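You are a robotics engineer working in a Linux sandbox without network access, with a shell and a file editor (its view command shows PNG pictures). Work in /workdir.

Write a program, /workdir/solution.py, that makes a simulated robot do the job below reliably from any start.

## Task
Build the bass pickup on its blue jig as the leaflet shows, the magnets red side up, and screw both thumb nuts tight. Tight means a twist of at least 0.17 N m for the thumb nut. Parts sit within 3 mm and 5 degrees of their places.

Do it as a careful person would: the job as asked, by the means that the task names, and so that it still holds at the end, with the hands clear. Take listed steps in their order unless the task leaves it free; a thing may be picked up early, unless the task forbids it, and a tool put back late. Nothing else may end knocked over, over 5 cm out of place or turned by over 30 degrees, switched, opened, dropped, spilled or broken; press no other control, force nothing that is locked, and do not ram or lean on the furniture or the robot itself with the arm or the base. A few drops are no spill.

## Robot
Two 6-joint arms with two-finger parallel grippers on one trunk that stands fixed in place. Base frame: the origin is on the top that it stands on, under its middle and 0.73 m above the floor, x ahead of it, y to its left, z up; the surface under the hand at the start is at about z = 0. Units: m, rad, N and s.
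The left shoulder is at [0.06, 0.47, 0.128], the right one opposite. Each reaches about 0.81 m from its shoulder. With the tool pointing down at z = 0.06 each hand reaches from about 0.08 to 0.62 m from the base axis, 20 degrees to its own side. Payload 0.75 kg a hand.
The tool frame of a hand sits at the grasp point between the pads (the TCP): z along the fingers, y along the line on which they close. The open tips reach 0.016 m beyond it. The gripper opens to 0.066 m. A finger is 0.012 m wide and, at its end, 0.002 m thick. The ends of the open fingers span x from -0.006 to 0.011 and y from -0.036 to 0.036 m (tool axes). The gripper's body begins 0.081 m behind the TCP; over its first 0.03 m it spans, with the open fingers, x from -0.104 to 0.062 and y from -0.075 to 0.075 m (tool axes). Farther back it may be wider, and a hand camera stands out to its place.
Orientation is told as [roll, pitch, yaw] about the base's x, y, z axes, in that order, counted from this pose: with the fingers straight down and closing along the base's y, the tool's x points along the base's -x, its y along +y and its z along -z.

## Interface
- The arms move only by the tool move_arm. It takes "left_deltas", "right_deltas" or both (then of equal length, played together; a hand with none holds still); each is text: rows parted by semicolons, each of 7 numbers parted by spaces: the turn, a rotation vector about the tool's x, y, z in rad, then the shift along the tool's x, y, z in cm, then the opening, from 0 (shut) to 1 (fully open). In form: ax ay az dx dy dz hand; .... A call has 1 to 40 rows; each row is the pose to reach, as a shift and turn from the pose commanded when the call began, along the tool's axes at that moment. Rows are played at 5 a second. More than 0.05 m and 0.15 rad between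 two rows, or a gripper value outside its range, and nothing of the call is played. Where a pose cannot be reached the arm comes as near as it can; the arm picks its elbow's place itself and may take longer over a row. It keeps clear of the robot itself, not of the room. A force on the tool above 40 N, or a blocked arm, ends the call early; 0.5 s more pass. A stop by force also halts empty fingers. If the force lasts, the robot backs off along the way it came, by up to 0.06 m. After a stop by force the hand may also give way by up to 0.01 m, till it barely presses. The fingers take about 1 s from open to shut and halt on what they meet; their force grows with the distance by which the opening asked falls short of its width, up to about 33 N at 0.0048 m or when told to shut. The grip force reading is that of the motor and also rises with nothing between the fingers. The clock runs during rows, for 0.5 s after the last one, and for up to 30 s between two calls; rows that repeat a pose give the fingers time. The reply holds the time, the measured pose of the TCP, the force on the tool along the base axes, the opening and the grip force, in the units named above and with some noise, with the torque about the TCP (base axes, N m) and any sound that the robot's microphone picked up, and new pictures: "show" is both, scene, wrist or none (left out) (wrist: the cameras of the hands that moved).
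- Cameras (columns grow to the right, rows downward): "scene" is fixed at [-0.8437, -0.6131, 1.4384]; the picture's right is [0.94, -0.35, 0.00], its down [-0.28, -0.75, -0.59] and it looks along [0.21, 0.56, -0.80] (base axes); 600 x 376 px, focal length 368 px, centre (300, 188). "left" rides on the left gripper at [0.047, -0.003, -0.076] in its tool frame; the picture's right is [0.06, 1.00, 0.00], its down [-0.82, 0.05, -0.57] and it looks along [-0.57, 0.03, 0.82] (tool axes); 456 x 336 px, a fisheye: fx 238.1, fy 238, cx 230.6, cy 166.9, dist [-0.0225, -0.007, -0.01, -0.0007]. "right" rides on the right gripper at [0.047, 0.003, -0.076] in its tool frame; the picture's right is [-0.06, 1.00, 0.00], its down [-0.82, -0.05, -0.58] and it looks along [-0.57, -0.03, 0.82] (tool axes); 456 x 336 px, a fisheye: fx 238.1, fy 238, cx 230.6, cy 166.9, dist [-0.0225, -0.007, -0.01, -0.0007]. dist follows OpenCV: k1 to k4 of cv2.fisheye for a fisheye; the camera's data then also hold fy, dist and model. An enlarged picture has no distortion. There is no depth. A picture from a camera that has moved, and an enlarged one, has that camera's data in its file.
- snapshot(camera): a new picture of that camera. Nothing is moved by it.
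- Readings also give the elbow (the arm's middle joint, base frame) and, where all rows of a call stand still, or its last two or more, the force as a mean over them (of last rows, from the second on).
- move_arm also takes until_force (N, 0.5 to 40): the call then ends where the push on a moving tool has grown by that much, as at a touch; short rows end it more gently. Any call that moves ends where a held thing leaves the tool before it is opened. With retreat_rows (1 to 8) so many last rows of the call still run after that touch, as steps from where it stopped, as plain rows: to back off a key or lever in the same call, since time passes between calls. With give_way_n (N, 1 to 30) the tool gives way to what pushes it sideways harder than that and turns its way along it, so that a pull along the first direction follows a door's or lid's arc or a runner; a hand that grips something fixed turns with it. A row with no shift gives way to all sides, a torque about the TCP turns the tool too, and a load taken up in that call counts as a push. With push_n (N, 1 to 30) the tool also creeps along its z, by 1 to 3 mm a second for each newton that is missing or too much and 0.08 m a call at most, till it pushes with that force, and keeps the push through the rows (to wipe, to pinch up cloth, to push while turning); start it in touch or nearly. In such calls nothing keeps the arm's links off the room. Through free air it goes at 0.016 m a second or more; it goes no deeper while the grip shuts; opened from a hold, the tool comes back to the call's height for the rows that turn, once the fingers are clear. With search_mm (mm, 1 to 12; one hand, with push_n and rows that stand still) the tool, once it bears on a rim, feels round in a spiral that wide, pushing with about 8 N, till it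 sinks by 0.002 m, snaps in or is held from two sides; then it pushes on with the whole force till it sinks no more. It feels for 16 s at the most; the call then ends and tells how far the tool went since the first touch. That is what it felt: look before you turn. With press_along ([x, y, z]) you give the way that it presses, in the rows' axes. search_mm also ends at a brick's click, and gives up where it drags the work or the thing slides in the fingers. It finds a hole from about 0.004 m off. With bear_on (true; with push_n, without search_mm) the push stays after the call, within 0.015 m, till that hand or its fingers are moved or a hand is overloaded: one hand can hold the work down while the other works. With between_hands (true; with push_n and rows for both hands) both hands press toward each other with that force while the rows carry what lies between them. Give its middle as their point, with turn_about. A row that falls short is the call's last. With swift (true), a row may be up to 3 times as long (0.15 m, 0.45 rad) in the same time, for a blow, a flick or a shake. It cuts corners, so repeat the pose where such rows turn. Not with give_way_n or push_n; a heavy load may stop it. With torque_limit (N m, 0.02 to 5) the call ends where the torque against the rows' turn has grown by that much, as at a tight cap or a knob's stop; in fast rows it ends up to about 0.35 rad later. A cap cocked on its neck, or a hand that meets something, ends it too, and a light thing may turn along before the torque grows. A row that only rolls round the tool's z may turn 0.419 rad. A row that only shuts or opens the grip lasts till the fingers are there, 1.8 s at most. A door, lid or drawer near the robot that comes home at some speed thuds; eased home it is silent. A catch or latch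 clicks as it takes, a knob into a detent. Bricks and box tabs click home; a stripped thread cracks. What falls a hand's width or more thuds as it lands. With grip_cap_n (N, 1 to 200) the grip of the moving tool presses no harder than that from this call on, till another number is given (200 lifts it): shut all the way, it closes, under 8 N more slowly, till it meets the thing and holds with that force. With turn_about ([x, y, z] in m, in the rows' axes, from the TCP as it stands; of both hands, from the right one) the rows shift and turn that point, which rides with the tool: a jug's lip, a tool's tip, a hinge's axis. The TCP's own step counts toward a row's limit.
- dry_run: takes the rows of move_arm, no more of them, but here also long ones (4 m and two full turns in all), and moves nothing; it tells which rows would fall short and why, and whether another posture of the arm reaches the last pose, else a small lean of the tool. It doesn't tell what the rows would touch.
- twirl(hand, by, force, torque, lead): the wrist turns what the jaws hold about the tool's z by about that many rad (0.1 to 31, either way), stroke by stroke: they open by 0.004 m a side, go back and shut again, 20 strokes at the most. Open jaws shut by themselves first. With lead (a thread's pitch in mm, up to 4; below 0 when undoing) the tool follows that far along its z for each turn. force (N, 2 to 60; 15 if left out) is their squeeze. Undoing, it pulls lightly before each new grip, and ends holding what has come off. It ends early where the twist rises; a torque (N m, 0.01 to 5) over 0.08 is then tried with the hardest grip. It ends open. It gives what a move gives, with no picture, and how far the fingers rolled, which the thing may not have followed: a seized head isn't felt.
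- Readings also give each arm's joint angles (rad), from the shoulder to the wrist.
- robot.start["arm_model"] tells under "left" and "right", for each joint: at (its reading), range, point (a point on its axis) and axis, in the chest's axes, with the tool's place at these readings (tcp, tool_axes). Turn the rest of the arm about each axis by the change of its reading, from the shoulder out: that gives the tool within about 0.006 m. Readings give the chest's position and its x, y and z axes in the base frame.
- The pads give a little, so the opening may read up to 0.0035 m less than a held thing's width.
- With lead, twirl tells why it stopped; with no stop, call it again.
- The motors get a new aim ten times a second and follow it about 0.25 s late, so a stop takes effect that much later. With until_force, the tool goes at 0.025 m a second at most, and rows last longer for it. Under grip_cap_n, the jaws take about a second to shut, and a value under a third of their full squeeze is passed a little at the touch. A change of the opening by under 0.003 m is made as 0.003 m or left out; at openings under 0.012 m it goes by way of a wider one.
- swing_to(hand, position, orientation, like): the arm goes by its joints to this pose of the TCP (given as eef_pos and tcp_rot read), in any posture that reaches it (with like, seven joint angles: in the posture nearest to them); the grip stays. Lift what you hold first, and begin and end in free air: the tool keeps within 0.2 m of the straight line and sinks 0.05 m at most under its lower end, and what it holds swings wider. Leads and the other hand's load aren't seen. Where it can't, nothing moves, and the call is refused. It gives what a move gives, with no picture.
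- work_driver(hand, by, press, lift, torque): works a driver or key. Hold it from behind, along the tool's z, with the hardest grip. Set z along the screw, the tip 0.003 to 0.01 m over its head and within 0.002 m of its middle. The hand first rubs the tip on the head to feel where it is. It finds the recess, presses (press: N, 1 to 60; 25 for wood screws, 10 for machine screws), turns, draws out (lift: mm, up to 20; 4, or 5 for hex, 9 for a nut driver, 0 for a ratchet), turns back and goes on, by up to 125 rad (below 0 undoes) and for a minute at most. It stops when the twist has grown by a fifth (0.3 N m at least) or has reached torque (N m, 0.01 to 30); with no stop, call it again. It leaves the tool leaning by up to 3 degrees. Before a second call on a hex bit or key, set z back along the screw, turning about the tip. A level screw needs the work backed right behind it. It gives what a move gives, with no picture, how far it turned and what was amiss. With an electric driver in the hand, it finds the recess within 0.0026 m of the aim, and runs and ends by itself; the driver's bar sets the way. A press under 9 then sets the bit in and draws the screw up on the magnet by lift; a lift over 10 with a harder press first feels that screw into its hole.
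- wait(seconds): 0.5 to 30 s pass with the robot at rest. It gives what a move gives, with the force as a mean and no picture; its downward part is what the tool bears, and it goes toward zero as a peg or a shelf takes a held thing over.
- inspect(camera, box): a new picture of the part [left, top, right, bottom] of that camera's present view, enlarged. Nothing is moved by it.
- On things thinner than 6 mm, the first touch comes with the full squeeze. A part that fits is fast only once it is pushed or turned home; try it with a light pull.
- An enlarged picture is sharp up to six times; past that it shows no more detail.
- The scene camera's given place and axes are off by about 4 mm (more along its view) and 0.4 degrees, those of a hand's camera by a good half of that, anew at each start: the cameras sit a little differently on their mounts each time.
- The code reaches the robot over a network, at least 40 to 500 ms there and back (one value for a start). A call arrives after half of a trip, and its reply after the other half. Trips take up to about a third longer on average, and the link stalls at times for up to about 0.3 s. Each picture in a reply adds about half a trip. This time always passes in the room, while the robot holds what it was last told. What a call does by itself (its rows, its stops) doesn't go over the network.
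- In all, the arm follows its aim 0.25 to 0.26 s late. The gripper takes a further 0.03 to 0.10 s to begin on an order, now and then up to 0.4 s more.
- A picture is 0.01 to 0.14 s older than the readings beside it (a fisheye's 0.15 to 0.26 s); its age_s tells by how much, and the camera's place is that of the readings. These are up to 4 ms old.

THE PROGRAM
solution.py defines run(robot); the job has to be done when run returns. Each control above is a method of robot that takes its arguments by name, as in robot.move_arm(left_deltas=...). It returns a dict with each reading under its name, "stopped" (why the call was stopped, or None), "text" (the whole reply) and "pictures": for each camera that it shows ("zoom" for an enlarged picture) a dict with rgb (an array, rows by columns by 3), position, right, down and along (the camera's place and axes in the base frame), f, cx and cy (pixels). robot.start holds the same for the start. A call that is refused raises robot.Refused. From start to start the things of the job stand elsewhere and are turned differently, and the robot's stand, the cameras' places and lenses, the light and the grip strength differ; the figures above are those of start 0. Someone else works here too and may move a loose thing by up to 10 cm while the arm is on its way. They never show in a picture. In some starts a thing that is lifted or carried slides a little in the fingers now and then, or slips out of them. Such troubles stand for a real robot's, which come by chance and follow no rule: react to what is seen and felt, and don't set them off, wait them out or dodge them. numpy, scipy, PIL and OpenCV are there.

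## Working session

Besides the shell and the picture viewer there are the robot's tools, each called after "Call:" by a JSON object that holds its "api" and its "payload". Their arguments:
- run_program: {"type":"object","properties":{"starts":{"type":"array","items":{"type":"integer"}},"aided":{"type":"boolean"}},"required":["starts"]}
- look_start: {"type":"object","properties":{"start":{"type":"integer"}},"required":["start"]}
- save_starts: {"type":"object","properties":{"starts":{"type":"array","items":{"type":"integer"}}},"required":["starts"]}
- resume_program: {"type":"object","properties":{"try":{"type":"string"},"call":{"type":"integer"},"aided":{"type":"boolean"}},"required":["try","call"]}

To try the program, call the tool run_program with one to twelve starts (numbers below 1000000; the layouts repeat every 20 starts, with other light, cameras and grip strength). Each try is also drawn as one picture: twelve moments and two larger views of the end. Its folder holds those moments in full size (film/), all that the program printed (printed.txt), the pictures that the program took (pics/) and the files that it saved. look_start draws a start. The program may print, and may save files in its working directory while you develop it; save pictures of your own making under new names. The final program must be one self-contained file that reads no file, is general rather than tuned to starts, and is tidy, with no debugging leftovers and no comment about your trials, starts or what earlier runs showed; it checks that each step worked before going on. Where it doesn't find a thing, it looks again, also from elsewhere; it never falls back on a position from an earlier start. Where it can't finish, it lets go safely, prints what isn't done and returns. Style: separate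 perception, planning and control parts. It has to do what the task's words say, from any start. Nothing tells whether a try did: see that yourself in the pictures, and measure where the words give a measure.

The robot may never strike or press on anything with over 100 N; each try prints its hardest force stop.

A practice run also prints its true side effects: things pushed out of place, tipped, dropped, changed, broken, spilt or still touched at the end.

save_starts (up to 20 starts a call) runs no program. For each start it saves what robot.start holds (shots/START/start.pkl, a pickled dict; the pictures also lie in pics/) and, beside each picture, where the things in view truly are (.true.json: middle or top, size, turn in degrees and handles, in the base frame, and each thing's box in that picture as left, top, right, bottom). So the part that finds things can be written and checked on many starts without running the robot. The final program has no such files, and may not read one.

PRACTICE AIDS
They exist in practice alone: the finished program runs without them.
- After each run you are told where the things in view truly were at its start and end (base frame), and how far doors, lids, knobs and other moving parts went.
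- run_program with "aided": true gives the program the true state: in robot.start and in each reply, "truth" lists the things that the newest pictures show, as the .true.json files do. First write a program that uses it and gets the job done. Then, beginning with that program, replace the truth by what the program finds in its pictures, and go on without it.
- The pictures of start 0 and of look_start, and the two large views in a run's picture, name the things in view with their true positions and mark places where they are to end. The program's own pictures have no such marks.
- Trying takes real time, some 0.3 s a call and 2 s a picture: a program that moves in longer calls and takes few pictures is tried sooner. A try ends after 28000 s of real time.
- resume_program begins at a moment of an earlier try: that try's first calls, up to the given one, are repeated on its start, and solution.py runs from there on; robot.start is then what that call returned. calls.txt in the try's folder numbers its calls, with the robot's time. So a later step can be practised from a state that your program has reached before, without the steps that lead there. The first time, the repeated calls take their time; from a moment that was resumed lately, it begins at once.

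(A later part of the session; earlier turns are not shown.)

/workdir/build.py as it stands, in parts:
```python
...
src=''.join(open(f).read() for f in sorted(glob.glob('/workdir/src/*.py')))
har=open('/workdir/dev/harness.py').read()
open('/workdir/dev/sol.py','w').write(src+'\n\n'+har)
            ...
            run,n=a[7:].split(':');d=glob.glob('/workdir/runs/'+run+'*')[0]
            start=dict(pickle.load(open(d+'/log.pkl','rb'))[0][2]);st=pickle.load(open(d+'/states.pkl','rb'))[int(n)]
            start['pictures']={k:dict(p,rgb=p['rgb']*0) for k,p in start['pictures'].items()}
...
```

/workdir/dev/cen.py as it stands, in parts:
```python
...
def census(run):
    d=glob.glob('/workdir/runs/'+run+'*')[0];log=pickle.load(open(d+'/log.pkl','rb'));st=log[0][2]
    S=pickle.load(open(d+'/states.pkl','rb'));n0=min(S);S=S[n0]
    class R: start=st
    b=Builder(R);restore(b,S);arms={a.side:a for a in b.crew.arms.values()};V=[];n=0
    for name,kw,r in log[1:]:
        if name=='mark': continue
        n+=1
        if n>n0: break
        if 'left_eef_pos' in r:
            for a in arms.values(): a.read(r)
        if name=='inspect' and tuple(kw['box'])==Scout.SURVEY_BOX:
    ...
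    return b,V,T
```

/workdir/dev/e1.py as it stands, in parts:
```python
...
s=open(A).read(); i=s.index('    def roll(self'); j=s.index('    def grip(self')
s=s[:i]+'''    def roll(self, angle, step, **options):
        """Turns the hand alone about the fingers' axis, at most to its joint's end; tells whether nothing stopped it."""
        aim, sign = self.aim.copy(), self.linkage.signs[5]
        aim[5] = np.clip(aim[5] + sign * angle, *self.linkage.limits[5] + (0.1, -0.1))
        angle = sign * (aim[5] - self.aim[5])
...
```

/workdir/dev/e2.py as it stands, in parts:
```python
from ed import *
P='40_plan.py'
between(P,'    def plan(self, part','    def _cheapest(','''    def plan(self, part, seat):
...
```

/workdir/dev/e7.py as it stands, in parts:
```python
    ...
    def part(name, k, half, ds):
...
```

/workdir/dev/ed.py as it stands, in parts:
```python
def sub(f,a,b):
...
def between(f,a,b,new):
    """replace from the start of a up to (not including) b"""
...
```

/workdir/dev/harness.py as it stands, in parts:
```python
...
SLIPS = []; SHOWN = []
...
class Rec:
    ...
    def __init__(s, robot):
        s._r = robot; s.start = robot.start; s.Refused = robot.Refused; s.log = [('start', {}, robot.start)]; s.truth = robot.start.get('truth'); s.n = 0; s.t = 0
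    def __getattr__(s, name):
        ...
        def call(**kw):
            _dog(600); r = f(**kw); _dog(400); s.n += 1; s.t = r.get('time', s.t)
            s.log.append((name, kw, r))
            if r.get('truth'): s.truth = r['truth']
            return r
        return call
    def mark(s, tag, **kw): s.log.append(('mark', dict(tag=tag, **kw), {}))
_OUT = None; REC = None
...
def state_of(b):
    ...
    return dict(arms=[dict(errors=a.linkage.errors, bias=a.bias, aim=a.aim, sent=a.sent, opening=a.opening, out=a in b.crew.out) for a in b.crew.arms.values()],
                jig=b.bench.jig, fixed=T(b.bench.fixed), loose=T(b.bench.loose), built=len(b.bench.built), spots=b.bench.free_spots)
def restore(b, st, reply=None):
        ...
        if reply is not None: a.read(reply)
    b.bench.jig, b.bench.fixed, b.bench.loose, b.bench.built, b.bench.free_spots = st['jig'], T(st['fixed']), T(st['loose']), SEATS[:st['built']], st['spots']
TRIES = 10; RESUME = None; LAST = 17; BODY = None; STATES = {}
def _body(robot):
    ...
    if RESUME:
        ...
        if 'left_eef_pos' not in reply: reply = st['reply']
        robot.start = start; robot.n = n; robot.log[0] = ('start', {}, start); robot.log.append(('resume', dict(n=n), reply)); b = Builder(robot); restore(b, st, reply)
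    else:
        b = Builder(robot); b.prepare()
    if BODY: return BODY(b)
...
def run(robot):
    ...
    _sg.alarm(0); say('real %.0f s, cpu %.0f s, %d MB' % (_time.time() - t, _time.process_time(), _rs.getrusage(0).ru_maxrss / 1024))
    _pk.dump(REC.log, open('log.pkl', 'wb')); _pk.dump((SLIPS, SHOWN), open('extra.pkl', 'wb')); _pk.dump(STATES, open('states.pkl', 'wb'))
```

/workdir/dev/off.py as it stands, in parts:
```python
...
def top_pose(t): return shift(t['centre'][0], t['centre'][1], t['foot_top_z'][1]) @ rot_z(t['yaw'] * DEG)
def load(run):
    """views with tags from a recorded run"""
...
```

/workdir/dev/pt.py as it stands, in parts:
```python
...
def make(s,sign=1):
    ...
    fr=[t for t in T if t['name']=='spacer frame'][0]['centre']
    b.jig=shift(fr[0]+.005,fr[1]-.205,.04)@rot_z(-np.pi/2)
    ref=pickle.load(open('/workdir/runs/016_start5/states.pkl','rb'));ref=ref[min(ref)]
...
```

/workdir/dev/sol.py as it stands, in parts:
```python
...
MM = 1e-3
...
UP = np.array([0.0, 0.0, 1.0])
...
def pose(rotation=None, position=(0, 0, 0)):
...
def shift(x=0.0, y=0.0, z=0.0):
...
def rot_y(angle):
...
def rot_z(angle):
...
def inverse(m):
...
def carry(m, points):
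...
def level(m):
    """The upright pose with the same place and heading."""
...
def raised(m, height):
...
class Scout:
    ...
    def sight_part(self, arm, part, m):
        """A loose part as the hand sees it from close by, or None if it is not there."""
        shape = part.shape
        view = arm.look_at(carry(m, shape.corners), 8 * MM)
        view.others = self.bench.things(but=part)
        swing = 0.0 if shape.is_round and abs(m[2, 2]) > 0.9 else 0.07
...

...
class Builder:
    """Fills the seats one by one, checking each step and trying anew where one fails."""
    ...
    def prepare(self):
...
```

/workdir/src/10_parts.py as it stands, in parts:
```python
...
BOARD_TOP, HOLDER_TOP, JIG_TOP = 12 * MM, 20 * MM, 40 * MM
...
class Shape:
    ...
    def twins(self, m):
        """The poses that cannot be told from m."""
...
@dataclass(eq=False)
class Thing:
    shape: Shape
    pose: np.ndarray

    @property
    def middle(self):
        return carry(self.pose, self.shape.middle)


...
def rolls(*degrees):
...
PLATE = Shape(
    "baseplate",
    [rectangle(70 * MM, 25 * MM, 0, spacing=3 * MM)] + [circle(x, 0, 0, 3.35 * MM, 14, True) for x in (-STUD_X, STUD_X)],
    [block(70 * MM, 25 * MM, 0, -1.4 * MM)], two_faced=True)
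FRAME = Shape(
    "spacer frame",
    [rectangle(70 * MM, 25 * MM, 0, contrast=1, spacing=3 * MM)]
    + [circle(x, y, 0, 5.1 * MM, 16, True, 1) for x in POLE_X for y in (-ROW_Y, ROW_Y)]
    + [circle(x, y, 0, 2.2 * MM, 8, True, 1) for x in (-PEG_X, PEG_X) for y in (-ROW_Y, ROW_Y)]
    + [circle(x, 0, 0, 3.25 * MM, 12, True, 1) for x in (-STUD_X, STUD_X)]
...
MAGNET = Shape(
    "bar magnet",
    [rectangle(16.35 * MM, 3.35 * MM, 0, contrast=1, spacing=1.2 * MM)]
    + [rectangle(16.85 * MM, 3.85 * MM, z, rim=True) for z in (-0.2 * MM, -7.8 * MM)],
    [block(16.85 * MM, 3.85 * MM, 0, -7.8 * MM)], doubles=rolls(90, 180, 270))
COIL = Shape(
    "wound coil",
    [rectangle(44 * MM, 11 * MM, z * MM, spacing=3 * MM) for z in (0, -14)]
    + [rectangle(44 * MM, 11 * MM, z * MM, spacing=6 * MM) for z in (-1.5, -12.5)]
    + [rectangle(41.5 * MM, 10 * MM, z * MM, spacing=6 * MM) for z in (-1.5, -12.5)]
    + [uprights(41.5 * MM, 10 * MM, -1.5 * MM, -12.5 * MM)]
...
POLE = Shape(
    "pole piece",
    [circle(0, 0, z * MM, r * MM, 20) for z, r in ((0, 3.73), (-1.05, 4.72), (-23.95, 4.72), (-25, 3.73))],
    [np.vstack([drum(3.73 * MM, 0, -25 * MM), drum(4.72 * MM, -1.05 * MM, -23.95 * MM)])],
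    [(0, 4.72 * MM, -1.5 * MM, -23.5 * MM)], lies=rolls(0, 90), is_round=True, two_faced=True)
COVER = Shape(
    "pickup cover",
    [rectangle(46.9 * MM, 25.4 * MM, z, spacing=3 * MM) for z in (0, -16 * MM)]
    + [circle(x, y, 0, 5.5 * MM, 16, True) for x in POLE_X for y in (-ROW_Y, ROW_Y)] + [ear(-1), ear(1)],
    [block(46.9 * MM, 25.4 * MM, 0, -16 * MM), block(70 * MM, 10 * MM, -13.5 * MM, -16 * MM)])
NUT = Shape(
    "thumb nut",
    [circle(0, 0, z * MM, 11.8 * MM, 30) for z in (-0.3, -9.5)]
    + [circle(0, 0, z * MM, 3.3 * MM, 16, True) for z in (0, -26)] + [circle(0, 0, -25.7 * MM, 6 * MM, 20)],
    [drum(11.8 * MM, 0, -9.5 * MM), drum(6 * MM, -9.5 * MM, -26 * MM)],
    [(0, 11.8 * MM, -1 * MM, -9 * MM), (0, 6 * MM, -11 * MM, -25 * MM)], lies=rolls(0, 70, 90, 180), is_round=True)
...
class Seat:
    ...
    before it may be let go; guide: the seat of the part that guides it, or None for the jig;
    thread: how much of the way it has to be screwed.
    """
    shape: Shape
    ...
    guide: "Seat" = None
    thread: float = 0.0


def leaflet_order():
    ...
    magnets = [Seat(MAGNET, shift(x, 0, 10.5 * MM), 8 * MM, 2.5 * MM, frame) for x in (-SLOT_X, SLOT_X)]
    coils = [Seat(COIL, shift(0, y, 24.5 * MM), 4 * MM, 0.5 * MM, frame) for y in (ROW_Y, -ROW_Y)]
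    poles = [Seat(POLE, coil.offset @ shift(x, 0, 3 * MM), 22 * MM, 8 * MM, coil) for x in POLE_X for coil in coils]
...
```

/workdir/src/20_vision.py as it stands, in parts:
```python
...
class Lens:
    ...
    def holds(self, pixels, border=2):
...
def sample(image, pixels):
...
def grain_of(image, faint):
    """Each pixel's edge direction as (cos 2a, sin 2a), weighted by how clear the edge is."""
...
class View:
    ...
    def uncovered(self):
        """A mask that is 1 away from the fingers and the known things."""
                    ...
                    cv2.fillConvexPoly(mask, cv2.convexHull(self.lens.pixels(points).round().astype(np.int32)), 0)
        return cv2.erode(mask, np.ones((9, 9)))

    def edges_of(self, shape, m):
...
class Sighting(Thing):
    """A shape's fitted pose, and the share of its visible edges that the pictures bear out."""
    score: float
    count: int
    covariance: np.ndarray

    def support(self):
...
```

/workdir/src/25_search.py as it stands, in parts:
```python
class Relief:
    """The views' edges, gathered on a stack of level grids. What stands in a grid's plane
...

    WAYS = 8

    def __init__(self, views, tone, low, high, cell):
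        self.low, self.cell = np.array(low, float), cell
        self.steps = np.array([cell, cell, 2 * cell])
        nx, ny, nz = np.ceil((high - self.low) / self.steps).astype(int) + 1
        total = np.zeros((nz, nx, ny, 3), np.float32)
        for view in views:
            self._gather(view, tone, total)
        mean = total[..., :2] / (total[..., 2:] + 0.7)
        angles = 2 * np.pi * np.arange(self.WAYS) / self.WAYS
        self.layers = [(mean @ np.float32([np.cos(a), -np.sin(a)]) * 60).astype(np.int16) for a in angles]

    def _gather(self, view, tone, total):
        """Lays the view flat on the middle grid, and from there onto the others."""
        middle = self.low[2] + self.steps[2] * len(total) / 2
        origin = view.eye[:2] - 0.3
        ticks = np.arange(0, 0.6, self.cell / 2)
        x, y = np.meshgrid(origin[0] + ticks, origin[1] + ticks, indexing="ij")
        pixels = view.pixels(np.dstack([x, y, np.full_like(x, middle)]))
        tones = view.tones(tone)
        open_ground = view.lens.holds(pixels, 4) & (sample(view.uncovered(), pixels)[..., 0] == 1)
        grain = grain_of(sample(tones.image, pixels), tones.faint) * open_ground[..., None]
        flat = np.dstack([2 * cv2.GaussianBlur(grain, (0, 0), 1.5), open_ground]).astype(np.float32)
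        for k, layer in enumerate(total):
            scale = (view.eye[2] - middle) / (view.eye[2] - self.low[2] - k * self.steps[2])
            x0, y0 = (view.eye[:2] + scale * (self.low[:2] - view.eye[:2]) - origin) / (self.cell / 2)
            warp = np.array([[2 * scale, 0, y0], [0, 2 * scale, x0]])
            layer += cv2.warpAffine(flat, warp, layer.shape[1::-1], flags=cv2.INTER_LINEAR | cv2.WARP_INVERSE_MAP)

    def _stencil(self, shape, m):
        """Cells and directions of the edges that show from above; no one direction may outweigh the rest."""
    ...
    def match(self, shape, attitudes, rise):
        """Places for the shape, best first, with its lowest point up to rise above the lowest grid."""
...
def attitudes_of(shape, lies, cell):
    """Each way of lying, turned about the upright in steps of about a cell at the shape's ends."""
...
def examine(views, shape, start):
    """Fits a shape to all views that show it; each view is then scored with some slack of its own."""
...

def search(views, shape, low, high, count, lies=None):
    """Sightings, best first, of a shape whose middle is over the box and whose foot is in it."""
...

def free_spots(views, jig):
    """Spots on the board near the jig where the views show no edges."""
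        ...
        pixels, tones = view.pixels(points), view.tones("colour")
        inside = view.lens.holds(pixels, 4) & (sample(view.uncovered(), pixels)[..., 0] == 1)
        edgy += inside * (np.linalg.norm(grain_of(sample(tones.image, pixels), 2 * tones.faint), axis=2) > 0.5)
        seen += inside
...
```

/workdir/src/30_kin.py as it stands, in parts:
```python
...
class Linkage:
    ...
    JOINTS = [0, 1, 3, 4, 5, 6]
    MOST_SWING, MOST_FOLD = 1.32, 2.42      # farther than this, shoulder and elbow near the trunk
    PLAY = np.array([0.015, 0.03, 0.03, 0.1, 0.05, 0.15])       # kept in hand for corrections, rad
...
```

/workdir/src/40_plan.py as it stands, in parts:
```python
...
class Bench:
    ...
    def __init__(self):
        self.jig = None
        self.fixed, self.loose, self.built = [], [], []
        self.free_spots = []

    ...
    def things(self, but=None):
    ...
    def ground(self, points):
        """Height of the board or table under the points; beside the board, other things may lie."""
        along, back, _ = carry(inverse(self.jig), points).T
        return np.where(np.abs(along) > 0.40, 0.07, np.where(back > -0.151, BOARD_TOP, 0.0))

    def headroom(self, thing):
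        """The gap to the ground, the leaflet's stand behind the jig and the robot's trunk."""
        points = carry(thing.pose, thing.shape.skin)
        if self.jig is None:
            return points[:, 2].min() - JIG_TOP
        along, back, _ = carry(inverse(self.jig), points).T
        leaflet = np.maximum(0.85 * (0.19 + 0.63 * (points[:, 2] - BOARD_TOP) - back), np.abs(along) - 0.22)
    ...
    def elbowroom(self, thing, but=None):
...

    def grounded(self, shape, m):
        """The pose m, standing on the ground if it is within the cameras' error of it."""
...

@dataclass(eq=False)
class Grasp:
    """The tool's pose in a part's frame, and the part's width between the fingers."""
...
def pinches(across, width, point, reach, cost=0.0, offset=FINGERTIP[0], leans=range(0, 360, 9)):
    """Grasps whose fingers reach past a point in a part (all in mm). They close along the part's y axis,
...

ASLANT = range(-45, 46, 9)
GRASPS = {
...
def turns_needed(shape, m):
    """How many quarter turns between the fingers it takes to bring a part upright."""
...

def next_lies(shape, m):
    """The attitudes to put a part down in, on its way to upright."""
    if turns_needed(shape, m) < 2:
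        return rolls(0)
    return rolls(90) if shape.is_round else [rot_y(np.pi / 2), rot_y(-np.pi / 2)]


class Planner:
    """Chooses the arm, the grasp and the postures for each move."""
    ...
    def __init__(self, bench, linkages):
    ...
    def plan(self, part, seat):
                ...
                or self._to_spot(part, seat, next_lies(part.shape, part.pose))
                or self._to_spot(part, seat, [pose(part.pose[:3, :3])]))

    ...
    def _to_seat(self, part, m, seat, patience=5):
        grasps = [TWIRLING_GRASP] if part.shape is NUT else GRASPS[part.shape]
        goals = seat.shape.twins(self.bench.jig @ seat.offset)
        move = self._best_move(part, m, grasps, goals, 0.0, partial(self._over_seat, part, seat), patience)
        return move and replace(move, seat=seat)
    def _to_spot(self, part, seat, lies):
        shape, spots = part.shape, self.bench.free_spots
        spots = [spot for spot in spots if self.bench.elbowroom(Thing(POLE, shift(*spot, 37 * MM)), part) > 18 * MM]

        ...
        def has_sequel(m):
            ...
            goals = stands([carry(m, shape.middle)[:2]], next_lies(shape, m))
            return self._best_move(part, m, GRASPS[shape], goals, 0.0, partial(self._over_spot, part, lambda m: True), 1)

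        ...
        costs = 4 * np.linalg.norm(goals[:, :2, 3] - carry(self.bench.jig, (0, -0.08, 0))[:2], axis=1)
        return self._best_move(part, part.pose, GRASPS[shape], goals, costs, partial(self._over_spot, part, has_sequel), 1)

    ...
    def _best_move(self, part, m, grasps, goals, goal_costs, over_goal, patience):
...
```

```bash
cd /workdir; cp -r src /tmp/src_2230; cd dev; cat > e.py <<'E'
from ed import *
# ---- harness: stream the log
H='/workdir/dev/harness.py'
sub(H,"""s.log = [('start', {}, robot.start)]; s.truth""","""s.file = open('log.pkl', 'wb'); s.last = robot.start; s.truth""")
sub(H,"""            s.log.append((name, kw, r))
""","""            s.put(name, kw, r)
            if 'left_eef_pos' in r: s.last = r
""")
sub(H,"""    def mark(s, tag, **kw): s.log.append(('mark', dict(tag=tag, **kw), {}))""","""    def put(s, *e): _pk.dump(e, s.file); s.file.flush()""")
sub(H,"""robot.log[0] = ('start', {}, start); robot.log.append(('resume', dict(n=n), reply)); b""","""robot.put('start', {}, start); robot.put('resume', dict(n=n), reply); robot.last = reply; b""")
sub(H,"""        b = Builder(robot); b.prepare()""","""        robot.put('start', {}, robot.start); b = Builder(robot); b.prepare()""")
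sub(H,"""    _pk.dump(REC.log, open('log.pkl', 'wb')); _pk.dump((SLIPS""","""    _pk.dump((SLIPS""")
sub('/workdir/dev/off.py',"def load(run):","""def LOG(d):
    f=open(d+'/log.pkl','rb');out=[]
    while True:
        try: e=pickle.load(f)
        except Exception: return out
        if isinstance(e,list): return e
        out.append(e)
def load(run):""")
for f in('rv.py','tr.py','cen.py'): sub('/workdir/dev/'+f,"pickle.load(open(d+'/log.pkl','rb'))","LOG(d)")
sub('/workdir/build.py',"start=dict(pickle.load(open(d+'/log.pkl','rb'))[0][2]);","e=pickle.load(open(d+'/log.pkl','rb'));start=dict((e[0] if isinstance(e,list) else e)[2]);")

# ---- parts
sub('10_parts.py',"""class Thing:
    shape: Shape
    pose: np.ndarray
""","""class Thing:
    \"\"\"A shape at a pose. score: the share of its visible edges that the pictures bore out.\"\"\"
    shape: Shape
    pose: np.ndarray
    score: float = 1.0
""")
sub('20_vision.py',"""    \"\"\"A shape's fitted pose, and the share of its visible edges that the pictures bear out.\"\"\"
    score: float
    count: int
    covariance: np.ndarray
""","""    \"\"\"A thing as fitted to so many edge samples.\"\"\"
    count: int = 0
    covariance: np.ndarray = None
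""")
sub('10_parts.py',"""    thread: how much of the way it has to be screwed.
""","""    thread: how much of the way it has to be screwed; aside: how far to the side it comes down,
    to pass a close neighbour.
""")
sub('10_parts.py',"""    thread: float = 0.0
""","""    thread: float = 0.0
    aside: float = 0.0
""")
sub('10_parts.py',"""4 * MM, 0.5 * MM, frame) for y""","""4 * MM, 0.5 * MM, frame, aside=0.3 * y) for y""")

# ---- relief with less memory
between('25_search.py',"    def __init__(self, views, tone, low, high, cell):","    def _stencil(self","""    def __init__(self, views, tone, low, high, cell):
        self.low, self.cell = np.array(low, float), cell
        self.steps = np.array([cell, cell, 2 * cell])
        nx, ny, nz = np.ceil((high - self.low) / self.steps).astype(int) + 1
        total = np.zeros((nz, nx, ny, 3), np.int16)
        for view in views:
            self._gather(view, tone, total)
        angles = 2 * np.pi * np.arange(self.WAYS) / self.WAYS
        self.layers = np.zeros((self.WAYS, nz, nx, ny), np.int8)
        for k, sums in enumerate(total):
            mean = sums[..., :2] / (sums[..., 2:] + np.float32(0.7 * self.UNIT))
            for way, angle in enumerate(angles):
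                self.layers[way, k] = mean @ np.float32([np.cos(angle), -np.sin(angle)]) * 60

    def _gather(self, view, tone, total):
        \"\"\"Lays the view flat on the middle grid, and from there onto the others.\"\"\"
        middle = self.low[2] + self.steps[2] * len(total) / 2
        origin = view.eye[:2] - 0.3
        lay_flat = partial(view.laid_flat, corner=(*origin, middle), step=self.cell / 2, size=int(1.2 / self.cell))
        tones, open_ground = view.tones(tone), lay_flat(view.uncovered())
        grain = grain_of(lay_flat(tones.image), tones.faint) * open_ground[..., None]
        flat = (self.UNIT * np.dstack([2 * cv2.GaussianBlur(grain, (0, 0), 1.5), open_ground])).astype(np.int16)
        for k, layer in enumerate(total):
            scale = (view.eye[2] - middle) / (view.eye[2] - self.low[2] - k * self.steps[2])
            x0, y0 = (view.eye[:2] + scale * (self.low[:2] - view.eye[:2]) - origin) / (self.cell / 2)
            warp = np.array([[2 * scale, 0, y0], [0, 2 * scale, x0]])
            layer += cv2.warpAffine(flat, warp, layer.shape[1::-1], flags=cv2.INTER_LINEAR | cv2.WARP_INVERSE_MAP)

""")
sub('25_search.py',"    WAYS = 8\n","    WAYS = 8        # edge directions told apart\n    UNIT = 500      # what one view counts in the whole-number sums\n")
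sub('20_vision.py',"""        \"\"\"A mask that is 1 away from the fingers and the known things.\"\"\"""","""        \"\"\"A mask that is 1 away from the picture's border, the fingers and the known things.\"\"\"""")
sub('20_vision.py',"""        return cv2.erode(mask, np.ones((9, 9)))
""","""        return cv2.erode(mask, np.ones((9, 9)), borderType=cv2.BORDER_CONSTANT, borderValue=0)

    def laid_flat(self, image, corner, step, size):
        \"\"\"An image of this enlarged view as it falls on a level square grid, whose rows follow x.\"\"\"
        grid = np.c_[(0, step, 0, 0), (step, 0, 0, 0), (*corner, 1)]
        lens = np.c_[np.eye(3, 2) * self.lens.focal, (*self.lens.centre, 1)]
        return cv2.warpPerspective(image, lens @ self.from_base[:3] @ grid, (size, size), flags=cv2.INTER_LINEAR | cv2.WARP_INVERSE_MAP)
""")
between('25_search.py',"def search(views","def free_spots","""def search(views, shape, low, high, count, lies=None, admits=None):
    \"\"\"Sightings, best first, of a shape whose middle is over the box and whose foot is in it.

    admits: tells whether a thing could be at its pose at all.
    \"\"\"
    cell = float(np.clip(shape.radius / 20, 1.25 * MM, 2.5 * MM))
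    lies = shape.lies if lies is None else lies
    tallest = max(np.ptp(carry(lie, shape.corners)[:, 2]) for lie in lies)
    border = np.array([1, 1, 0]) * (shape.radius + 3 * cell)
    relief = Relief(views, shape.tone, low - border, high + border + UP * tallest, cell)
    starts = (Thing(shape, m) for m in relief.match(shape, attitudes_of(shape, lies, cell), high[2] - low[2]))
    sightings = (examine(views, shape, start.pose) for start in itertools.islice(filter(admits, starts), count))
    return sorted(sightings, key=lambda found: -found.score)


""")
sub('25_search.py',"inside = view.lens.holds(pixels, 4) & (sample(view.uncovered(), pixels)[..., 0] == 1)\n        edgy","inside = sample(view.uncovered(), pixels)[..., 0] == 1\n        edgy")

# ---- bench and planner
sub('40_plan.py',"""        self.jig = None
        self.fixed,""","""        self.jig = None
        self.board = None       # where the jig stood at first: the board and the leaflet are known from there
        self.fixed,""")
sub('40_plan.py',"""        along, back, _ = carry(inverse(self.jig), points).T
        return np.where""","""        along, back, _ = carry(inverse(self.board), points).T
        return np.where""")
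sub('40_plan.py',"""        if self.jig is None:
            return points[:, 2].min() - JIG_TOP
        along, back, _ = carry(inverse(self.jig), points).T""","""        if self.board is None:
            return points[:, 2].min() - JIG_TOP
        along, back, _ = carry(inverse(self.board), points).T""")
sub('40_plan.py',"""    def grounded(self, shape, m):""","""    def admits(self, thing):
        \"\"\"Whether a thing could be at its pose, given the cameras' error.\"\"\"
        off_the_edge = Thing(thing.shape, shift(x=-8 * MM) @ thing.pose)
        return self.headroom(off_the_edge) > -7 * MM and self.elbowroom(thing) > -2.5 * MM

    def place_jig(self, m):
        \"\"\"Stands the jig on the board at about this pose, its y axis away from the robot.\"\"\"
        self.jig = raised(level(m if m[0, 1] > 0 else m @ rot_z(np.pi)), JIG_TOP - m[2, 3])
        self.board = self.jig if self.board is None else self.board

    def grounded(self, shape, m):""")
between('40_plan.py',"ASLANT = range","@dataclass\nclass Stance","""ASLANT, FROM_BELOW = range(-45, 46, 9), range(153, 208, 9)
TWIRLING_GRASP = pinches(0, 23.6, (0, 0, -4.75), 3.25, offset=0, leans=[0])[0]

# Grasps that a part is built in with.
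GRASPS = {
    PLATE: pinches(0, 50, (0, 0, 0), 3.5, leans=ASLANT) + pinches(0, 50, (0, 0, 0), 1, 2, leans=ASLANT),
    FRAME: pinches(0, 50, (0, 0, -4), 2.5, leans=ASLANT) + pinches(0, 50, (0, 0, -3), 1, 1, leans=ASLANT),
    MAGNET: pinches(0, 8, (0, 0, -2), 2.2, leans=ASLANT),
    COIL: pinches(0, 22, (0, 0, -6), 4, leans=ASLANT) + pinches(0, 22, (0, 0, -0.75), 1.9, 1, leans=(0, -9, 9)),
    POLE: pinches(0, 9.5, (0, 0, -4.5), 3.5, leans=ASLANT) + pinches(0, 9.5, (0, 0, -6), 1.8, 1, leans=range(-54, 55, 6)),
    COVER: pinches(0, 50.8, (0, 0, -6), 5, leans=ASLANT),
    NUT: [TWIRLING_GRASP],
}

# Further grasps, which only serve to turn a part over or to bring it out into the open.
MAKESHIFTS = {
    MAGNET: pinches(0, 8, (10, 0, -4), 1.5, 1) + pinches(90, 8, (10, 0, -4), 1.5, 1),
    COIL: (pinches(0, 22, (27, 0, -7), 4, 1.5) + pinches(90, 14, (19, 0, -7), 3, 1.5)
           + pinches(0, 22, (0, 0, -7), 4, 1.5, leans=FROM_BELOW)
           + pinches(90, 14, (0, 5, -7), 3, 2, leans=FROM_BELOW) + pinches(90, 14, (0, -5, -7), 3, 2, leans=ASLANT)
           + [grasp for across in (10, -10) for grasp in pinches(across, 23.5, (0, 0, -7), 3, 3, leans=(-9, 0, 9, 171, 180, 189))]
           + [grasp for across in (33, -33, 42, -42) for grasp in pinches(across, 26, (0, 0, -7), 3, 4, leans=ASLANT)]),
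    POLE: pinches(0, 9.5, (0, 0, -6), 1.8, 1, leans=range(60, 91, 6)) + pinches(0, 9.5, (0, 0, -6), 1.8, 1, leans=range(-90, -59, 6)),
    COVER: pinches(0, 50.8, (0, 0, -8), 3, 1) + pinches(0, 50.8, (30, 0, -8), 3, 1.5),
    NUT: pinches(0, 23.6, (0, 0, -4.75), 3.25, 0.3) + pinches(0, 23.6, (0, 0, -6), 0.5, 1.5),
}


""")
between('40_plan.py',"def next_lies","class Planner","""def next_lies(shape, m):
    \"\"\"The attitudes to put a part down in, on its way to upright.\"\"\"
    return rolls(0) if turns_needed(shape, m) < 2 else [rot_y(np.pi / 2), rot_y(-np.pi / 2)]


""")
sub('40_plan.py',"""[pose(part.pose[:3, :3])]))""","""[pose(part.shape.twins(part.pose)[0, :3, :3])]))""")
sub('40_plan.py',"""        grasps = [TWIRLING_GRASP] if part.shape is NUT else GRASPS[part.shape]
""","")
sub('40_plan.py',"self._best_move(part, m, grasps, goals, 0.0, partial(self._over_seat","self._best_move(part, m, GRASPS[part.shape], goals, 0.0, partial(self._over_seat")
sub('40_plan.py',"""        shape, spots = part.shape, self.bench.free_spots
        spots = [spot for spot in spots if""","""        shape = part.shape
        grasps = GRASPS[shape] + MAKESHIFTS.get(shape, [])
        spots = [spot for spot in self.bench.free_spots if""")
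sub('40_plan.py',"self._best_move(part, m, GRASPS[shape], goals, 0.0, partial(self._over_spot","self._best_move(part, m, grasps, goals, 0.0, partial(self._over_spot")
sub('40_plan.py',"self._best_move(part, part.pose, GRASPS[shape], goals, costs","self._best_move(part, part.pose, grasps, goals, costs")
sub('30_kin.py',"MOST_SWING, MOST_FOLD = 1.32, 2.42","MOST_SWING, MOST_FOLD = 1.32, 2.45")
sub('/workdir/dev/pt.py',"b.jig=shift(fr[0]+.005,fr[1]-.205,.04)@rot_z(-np.pi/2)","b.place_jig(shift(fr[0]+.005,fr[1]-.205,.04)@rot_z(-np.pi/2))")
sub(H,"    b.bench.jig, b.bench.fixed,","    b.bench.board = st.get('board', st['jig']); b.bench.jig, b.bench.fixed,")
sub(H,"jig=b.bench.jig, fixed","jig=b.bench.jig, board=b.bench.board, fixed")
E
python3 e.py; cd ..; python3 build.py; cd dev; time python3 pt.py | cut -c1-330
```

```text
0 1 coil R SPOT(210 29) c4.2 L3/3 g4.0 1s | coil L c5.8 L39/0 g1.0 0s |  nut R SPOT(229 25) c1.2 L18/18 g0.3 0s |  nut L c0.0 L0/0 g0.0 0s
0 -1 coil R SPOT(211 20) c4.2 L3/3 g4.0 1s | coil R c5.9 L39/0 g1.0 0s |  nut R SPOT(229 25) c1.2 L18/18 g0.3 0s |  nut L c0.0 L0/0 g0.0 0s
1 1 coil R SPOT(229 45) c0.2 L3/9 g0.0 0s | coil L c1.4 L0/0 g1.0 0s | iece R SPOT(229 32) c1.8 L15/0 g1.0 0s | iece L c6.4 L36/54 g1.0 0s |  nut R SPOT(229 25) c1.2 L18/18 g0.3 0s |  nut L c0.0 L0/0 g0.0 0s
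1 -1 coil R SPOT(229 45) c0.2 L3/9 g0.0 0s | coil L c1.4 L0/0 g1.0 0s | iece R SPOT(229 32) c1.8 L15/0 g1.0 1s | iece L c6.3 L36/54 g1.0 0s |  nut R SPOT(229 25) c1.2 L18/18 g0.3 0s |  nut L c0.0 L0/0 g0.0 0s
2 1 coil R SPOT(422 45) c8.5 L27/63 g2.0 2s | coil L SPOT(389 105) c7.1 L45/45 g1.5 1s | coil L c2.3 L0/0 g1.0 0s
2 -1 coil R SPOT(213 -108) c8.3 L27/63 g2.0 7s | coil L SPOT(249 105) c7.0 L54/36 g1.5 4s | coil L c2.3 L0/0 g1.0 1s
3 1 coil R c3.1 L30/0 g0.0 0s | coil R SPOT(229 -4) c0.2 L1/9 g0.0 0s | coil R c1.4 L0/0 g1.0 0s |  nut L SPOT(229 -4) c0.6 L9/9 g0.3 0s |  nut L c0.0 L0/0 g0.0 0s
3 -1 coil R c2.7 L30/0 g0.0 0s | coil R SPOT(229 -4) c0.2 L1/9 g0.0 0s | coil R c1.4 L0/0 g1.0 0s |  nut L SPOT(229 -4) c0.6 L9/9 g0.3 0s |  nut L c0.0 L0/0 g0.0 0s
4 1 coil R c4.9 L34/9 g1.0 0s | coil R SPOT(210 45) c0.6 L5/18 g0.0 0s | coil L c1.4 L0/0 g1.0 0s
4 -1 coil L SPOT(210 45) c7.1 L25/13 g3.0 0s | coil L c0.0 L0/0 g0.0 0s | coil R SPOT(210 45) c0.6 L5/18 g0.0 0s | coil L c1.4 L0/0 g1.0 0s
5 1 
6 1  nut L SPOT(229 45) c4.9 L26/45 g1.5 0s |  nut L c0.0 L0/0 g0.0 0s
6 -1  nut L SPOT(240 31) c1.0 L14/1 g0.3 0s |  nut L SPOT(249 25) c4.9 L22/54 g0.3 0s |  nut L c0.0 L0/0 g0.0 0s
7 1 coil R SPOT(229 55) c1.1 L0/0 g1.0 0s | coil L c1.4 L0/0 g1.0 0s
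8 1 
9 1 coil R SPOT(229 45) c0.2 L3/9 g0.0 0s | coil L c1.4 L0/0 g1.0 0s
10 1 coil L c2.2 L27/9 g0.0 0s
10 -1 coil R SPOT(210 45) c4.2 L16/10 g3.0 0s | coil L c0.0 L0/0 g0.0 0s
11 1  nut L SPOT(229 25) c0.6 L9/9 g0.3 0s |  nut L c0.0 L0/0 g0.0 0s
12 1 coil R SPOT(229 55) c0.1 L0/0 g0.0 1s | coil L c1.4 L0/0 g1.0 0s |  nut R SPOT(229 75) c0.6 L9/9 g0.3 0s |  nut L c0.0 L0/0 g0.0 0s
13 1 coil L SPOT(236 42) c1.6 L0/0 g1.5 0s | coil L SPOT(229 32) c8.8 L45/45 g1.5 0s | coil L SPOT(229 25) c5.0 L45/45 g0.0 0s | coil L c1.4 L0/0 g1.0 0s
13 -1 coil L SPOT(236 42) c1.6 L0/0 g1.5 0s | coil L SPOT(229 32) c8.8 L45/45 g1.5 0s | coil L SPOT(229 45) c5.0 L45/45 g0.0 1s | coil L c1.4 L0/0 g1.0 0s
14 1 coil R SPOT(229 55) c0.1 L0/0 g0.0 0s | coil L c1.4 L0/0 g1.0 0s |  nut L SPOT(229 75) c0.4 L0/0 g0.3 0s |  nut L c0.0 L0/0 g0.0 0s
15 1  nut R SPOT(229 25) c1.2 L18/18 g0.3 0s |  nut L c0.0 L0/0 g0.0 0s
16 1 coil R SPOT(229 45) c2.4 L18/18 g1.5 0s | coil R SPOT(229 32) c6.7 L36/54 g1.5 1s | coil L SPOT(229 25) c5.0 L45/45 g0.0 0s | coil L c1.4 L0/0 g1.0 0s
16 -1 coil R SPOT(229 45) c2.4 L18/18 g1.5 0s | coil R SPOT(229 32) c6.7 L36/54 g1.5 1s | coil L SPOT(229 25) c5.0 L45/45 g0.0 0s | coil L c1.4 L0/0 g1.0 0s
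17 1  nut L SPOT(229 45) c1.2 L18/18 g0.3 0s |  nut L c0.0 L0/0 g0.0 0s
17 -1 coil R c3.8 L28/18 g0.0 0s |  nut L SPOT(229 45) c1.2 L18/18 g0.3 0s |  nut L c0.0 L0/0 g0.0 0s
18 1 
19 1  nut L SPOT(249 45) c0.6 L9/9 g0.3 0s |  nut R c0.0 L0/0 g0.0 0s
real	1m35.944s
user	1m35.931s
sys	0m0.136s
```

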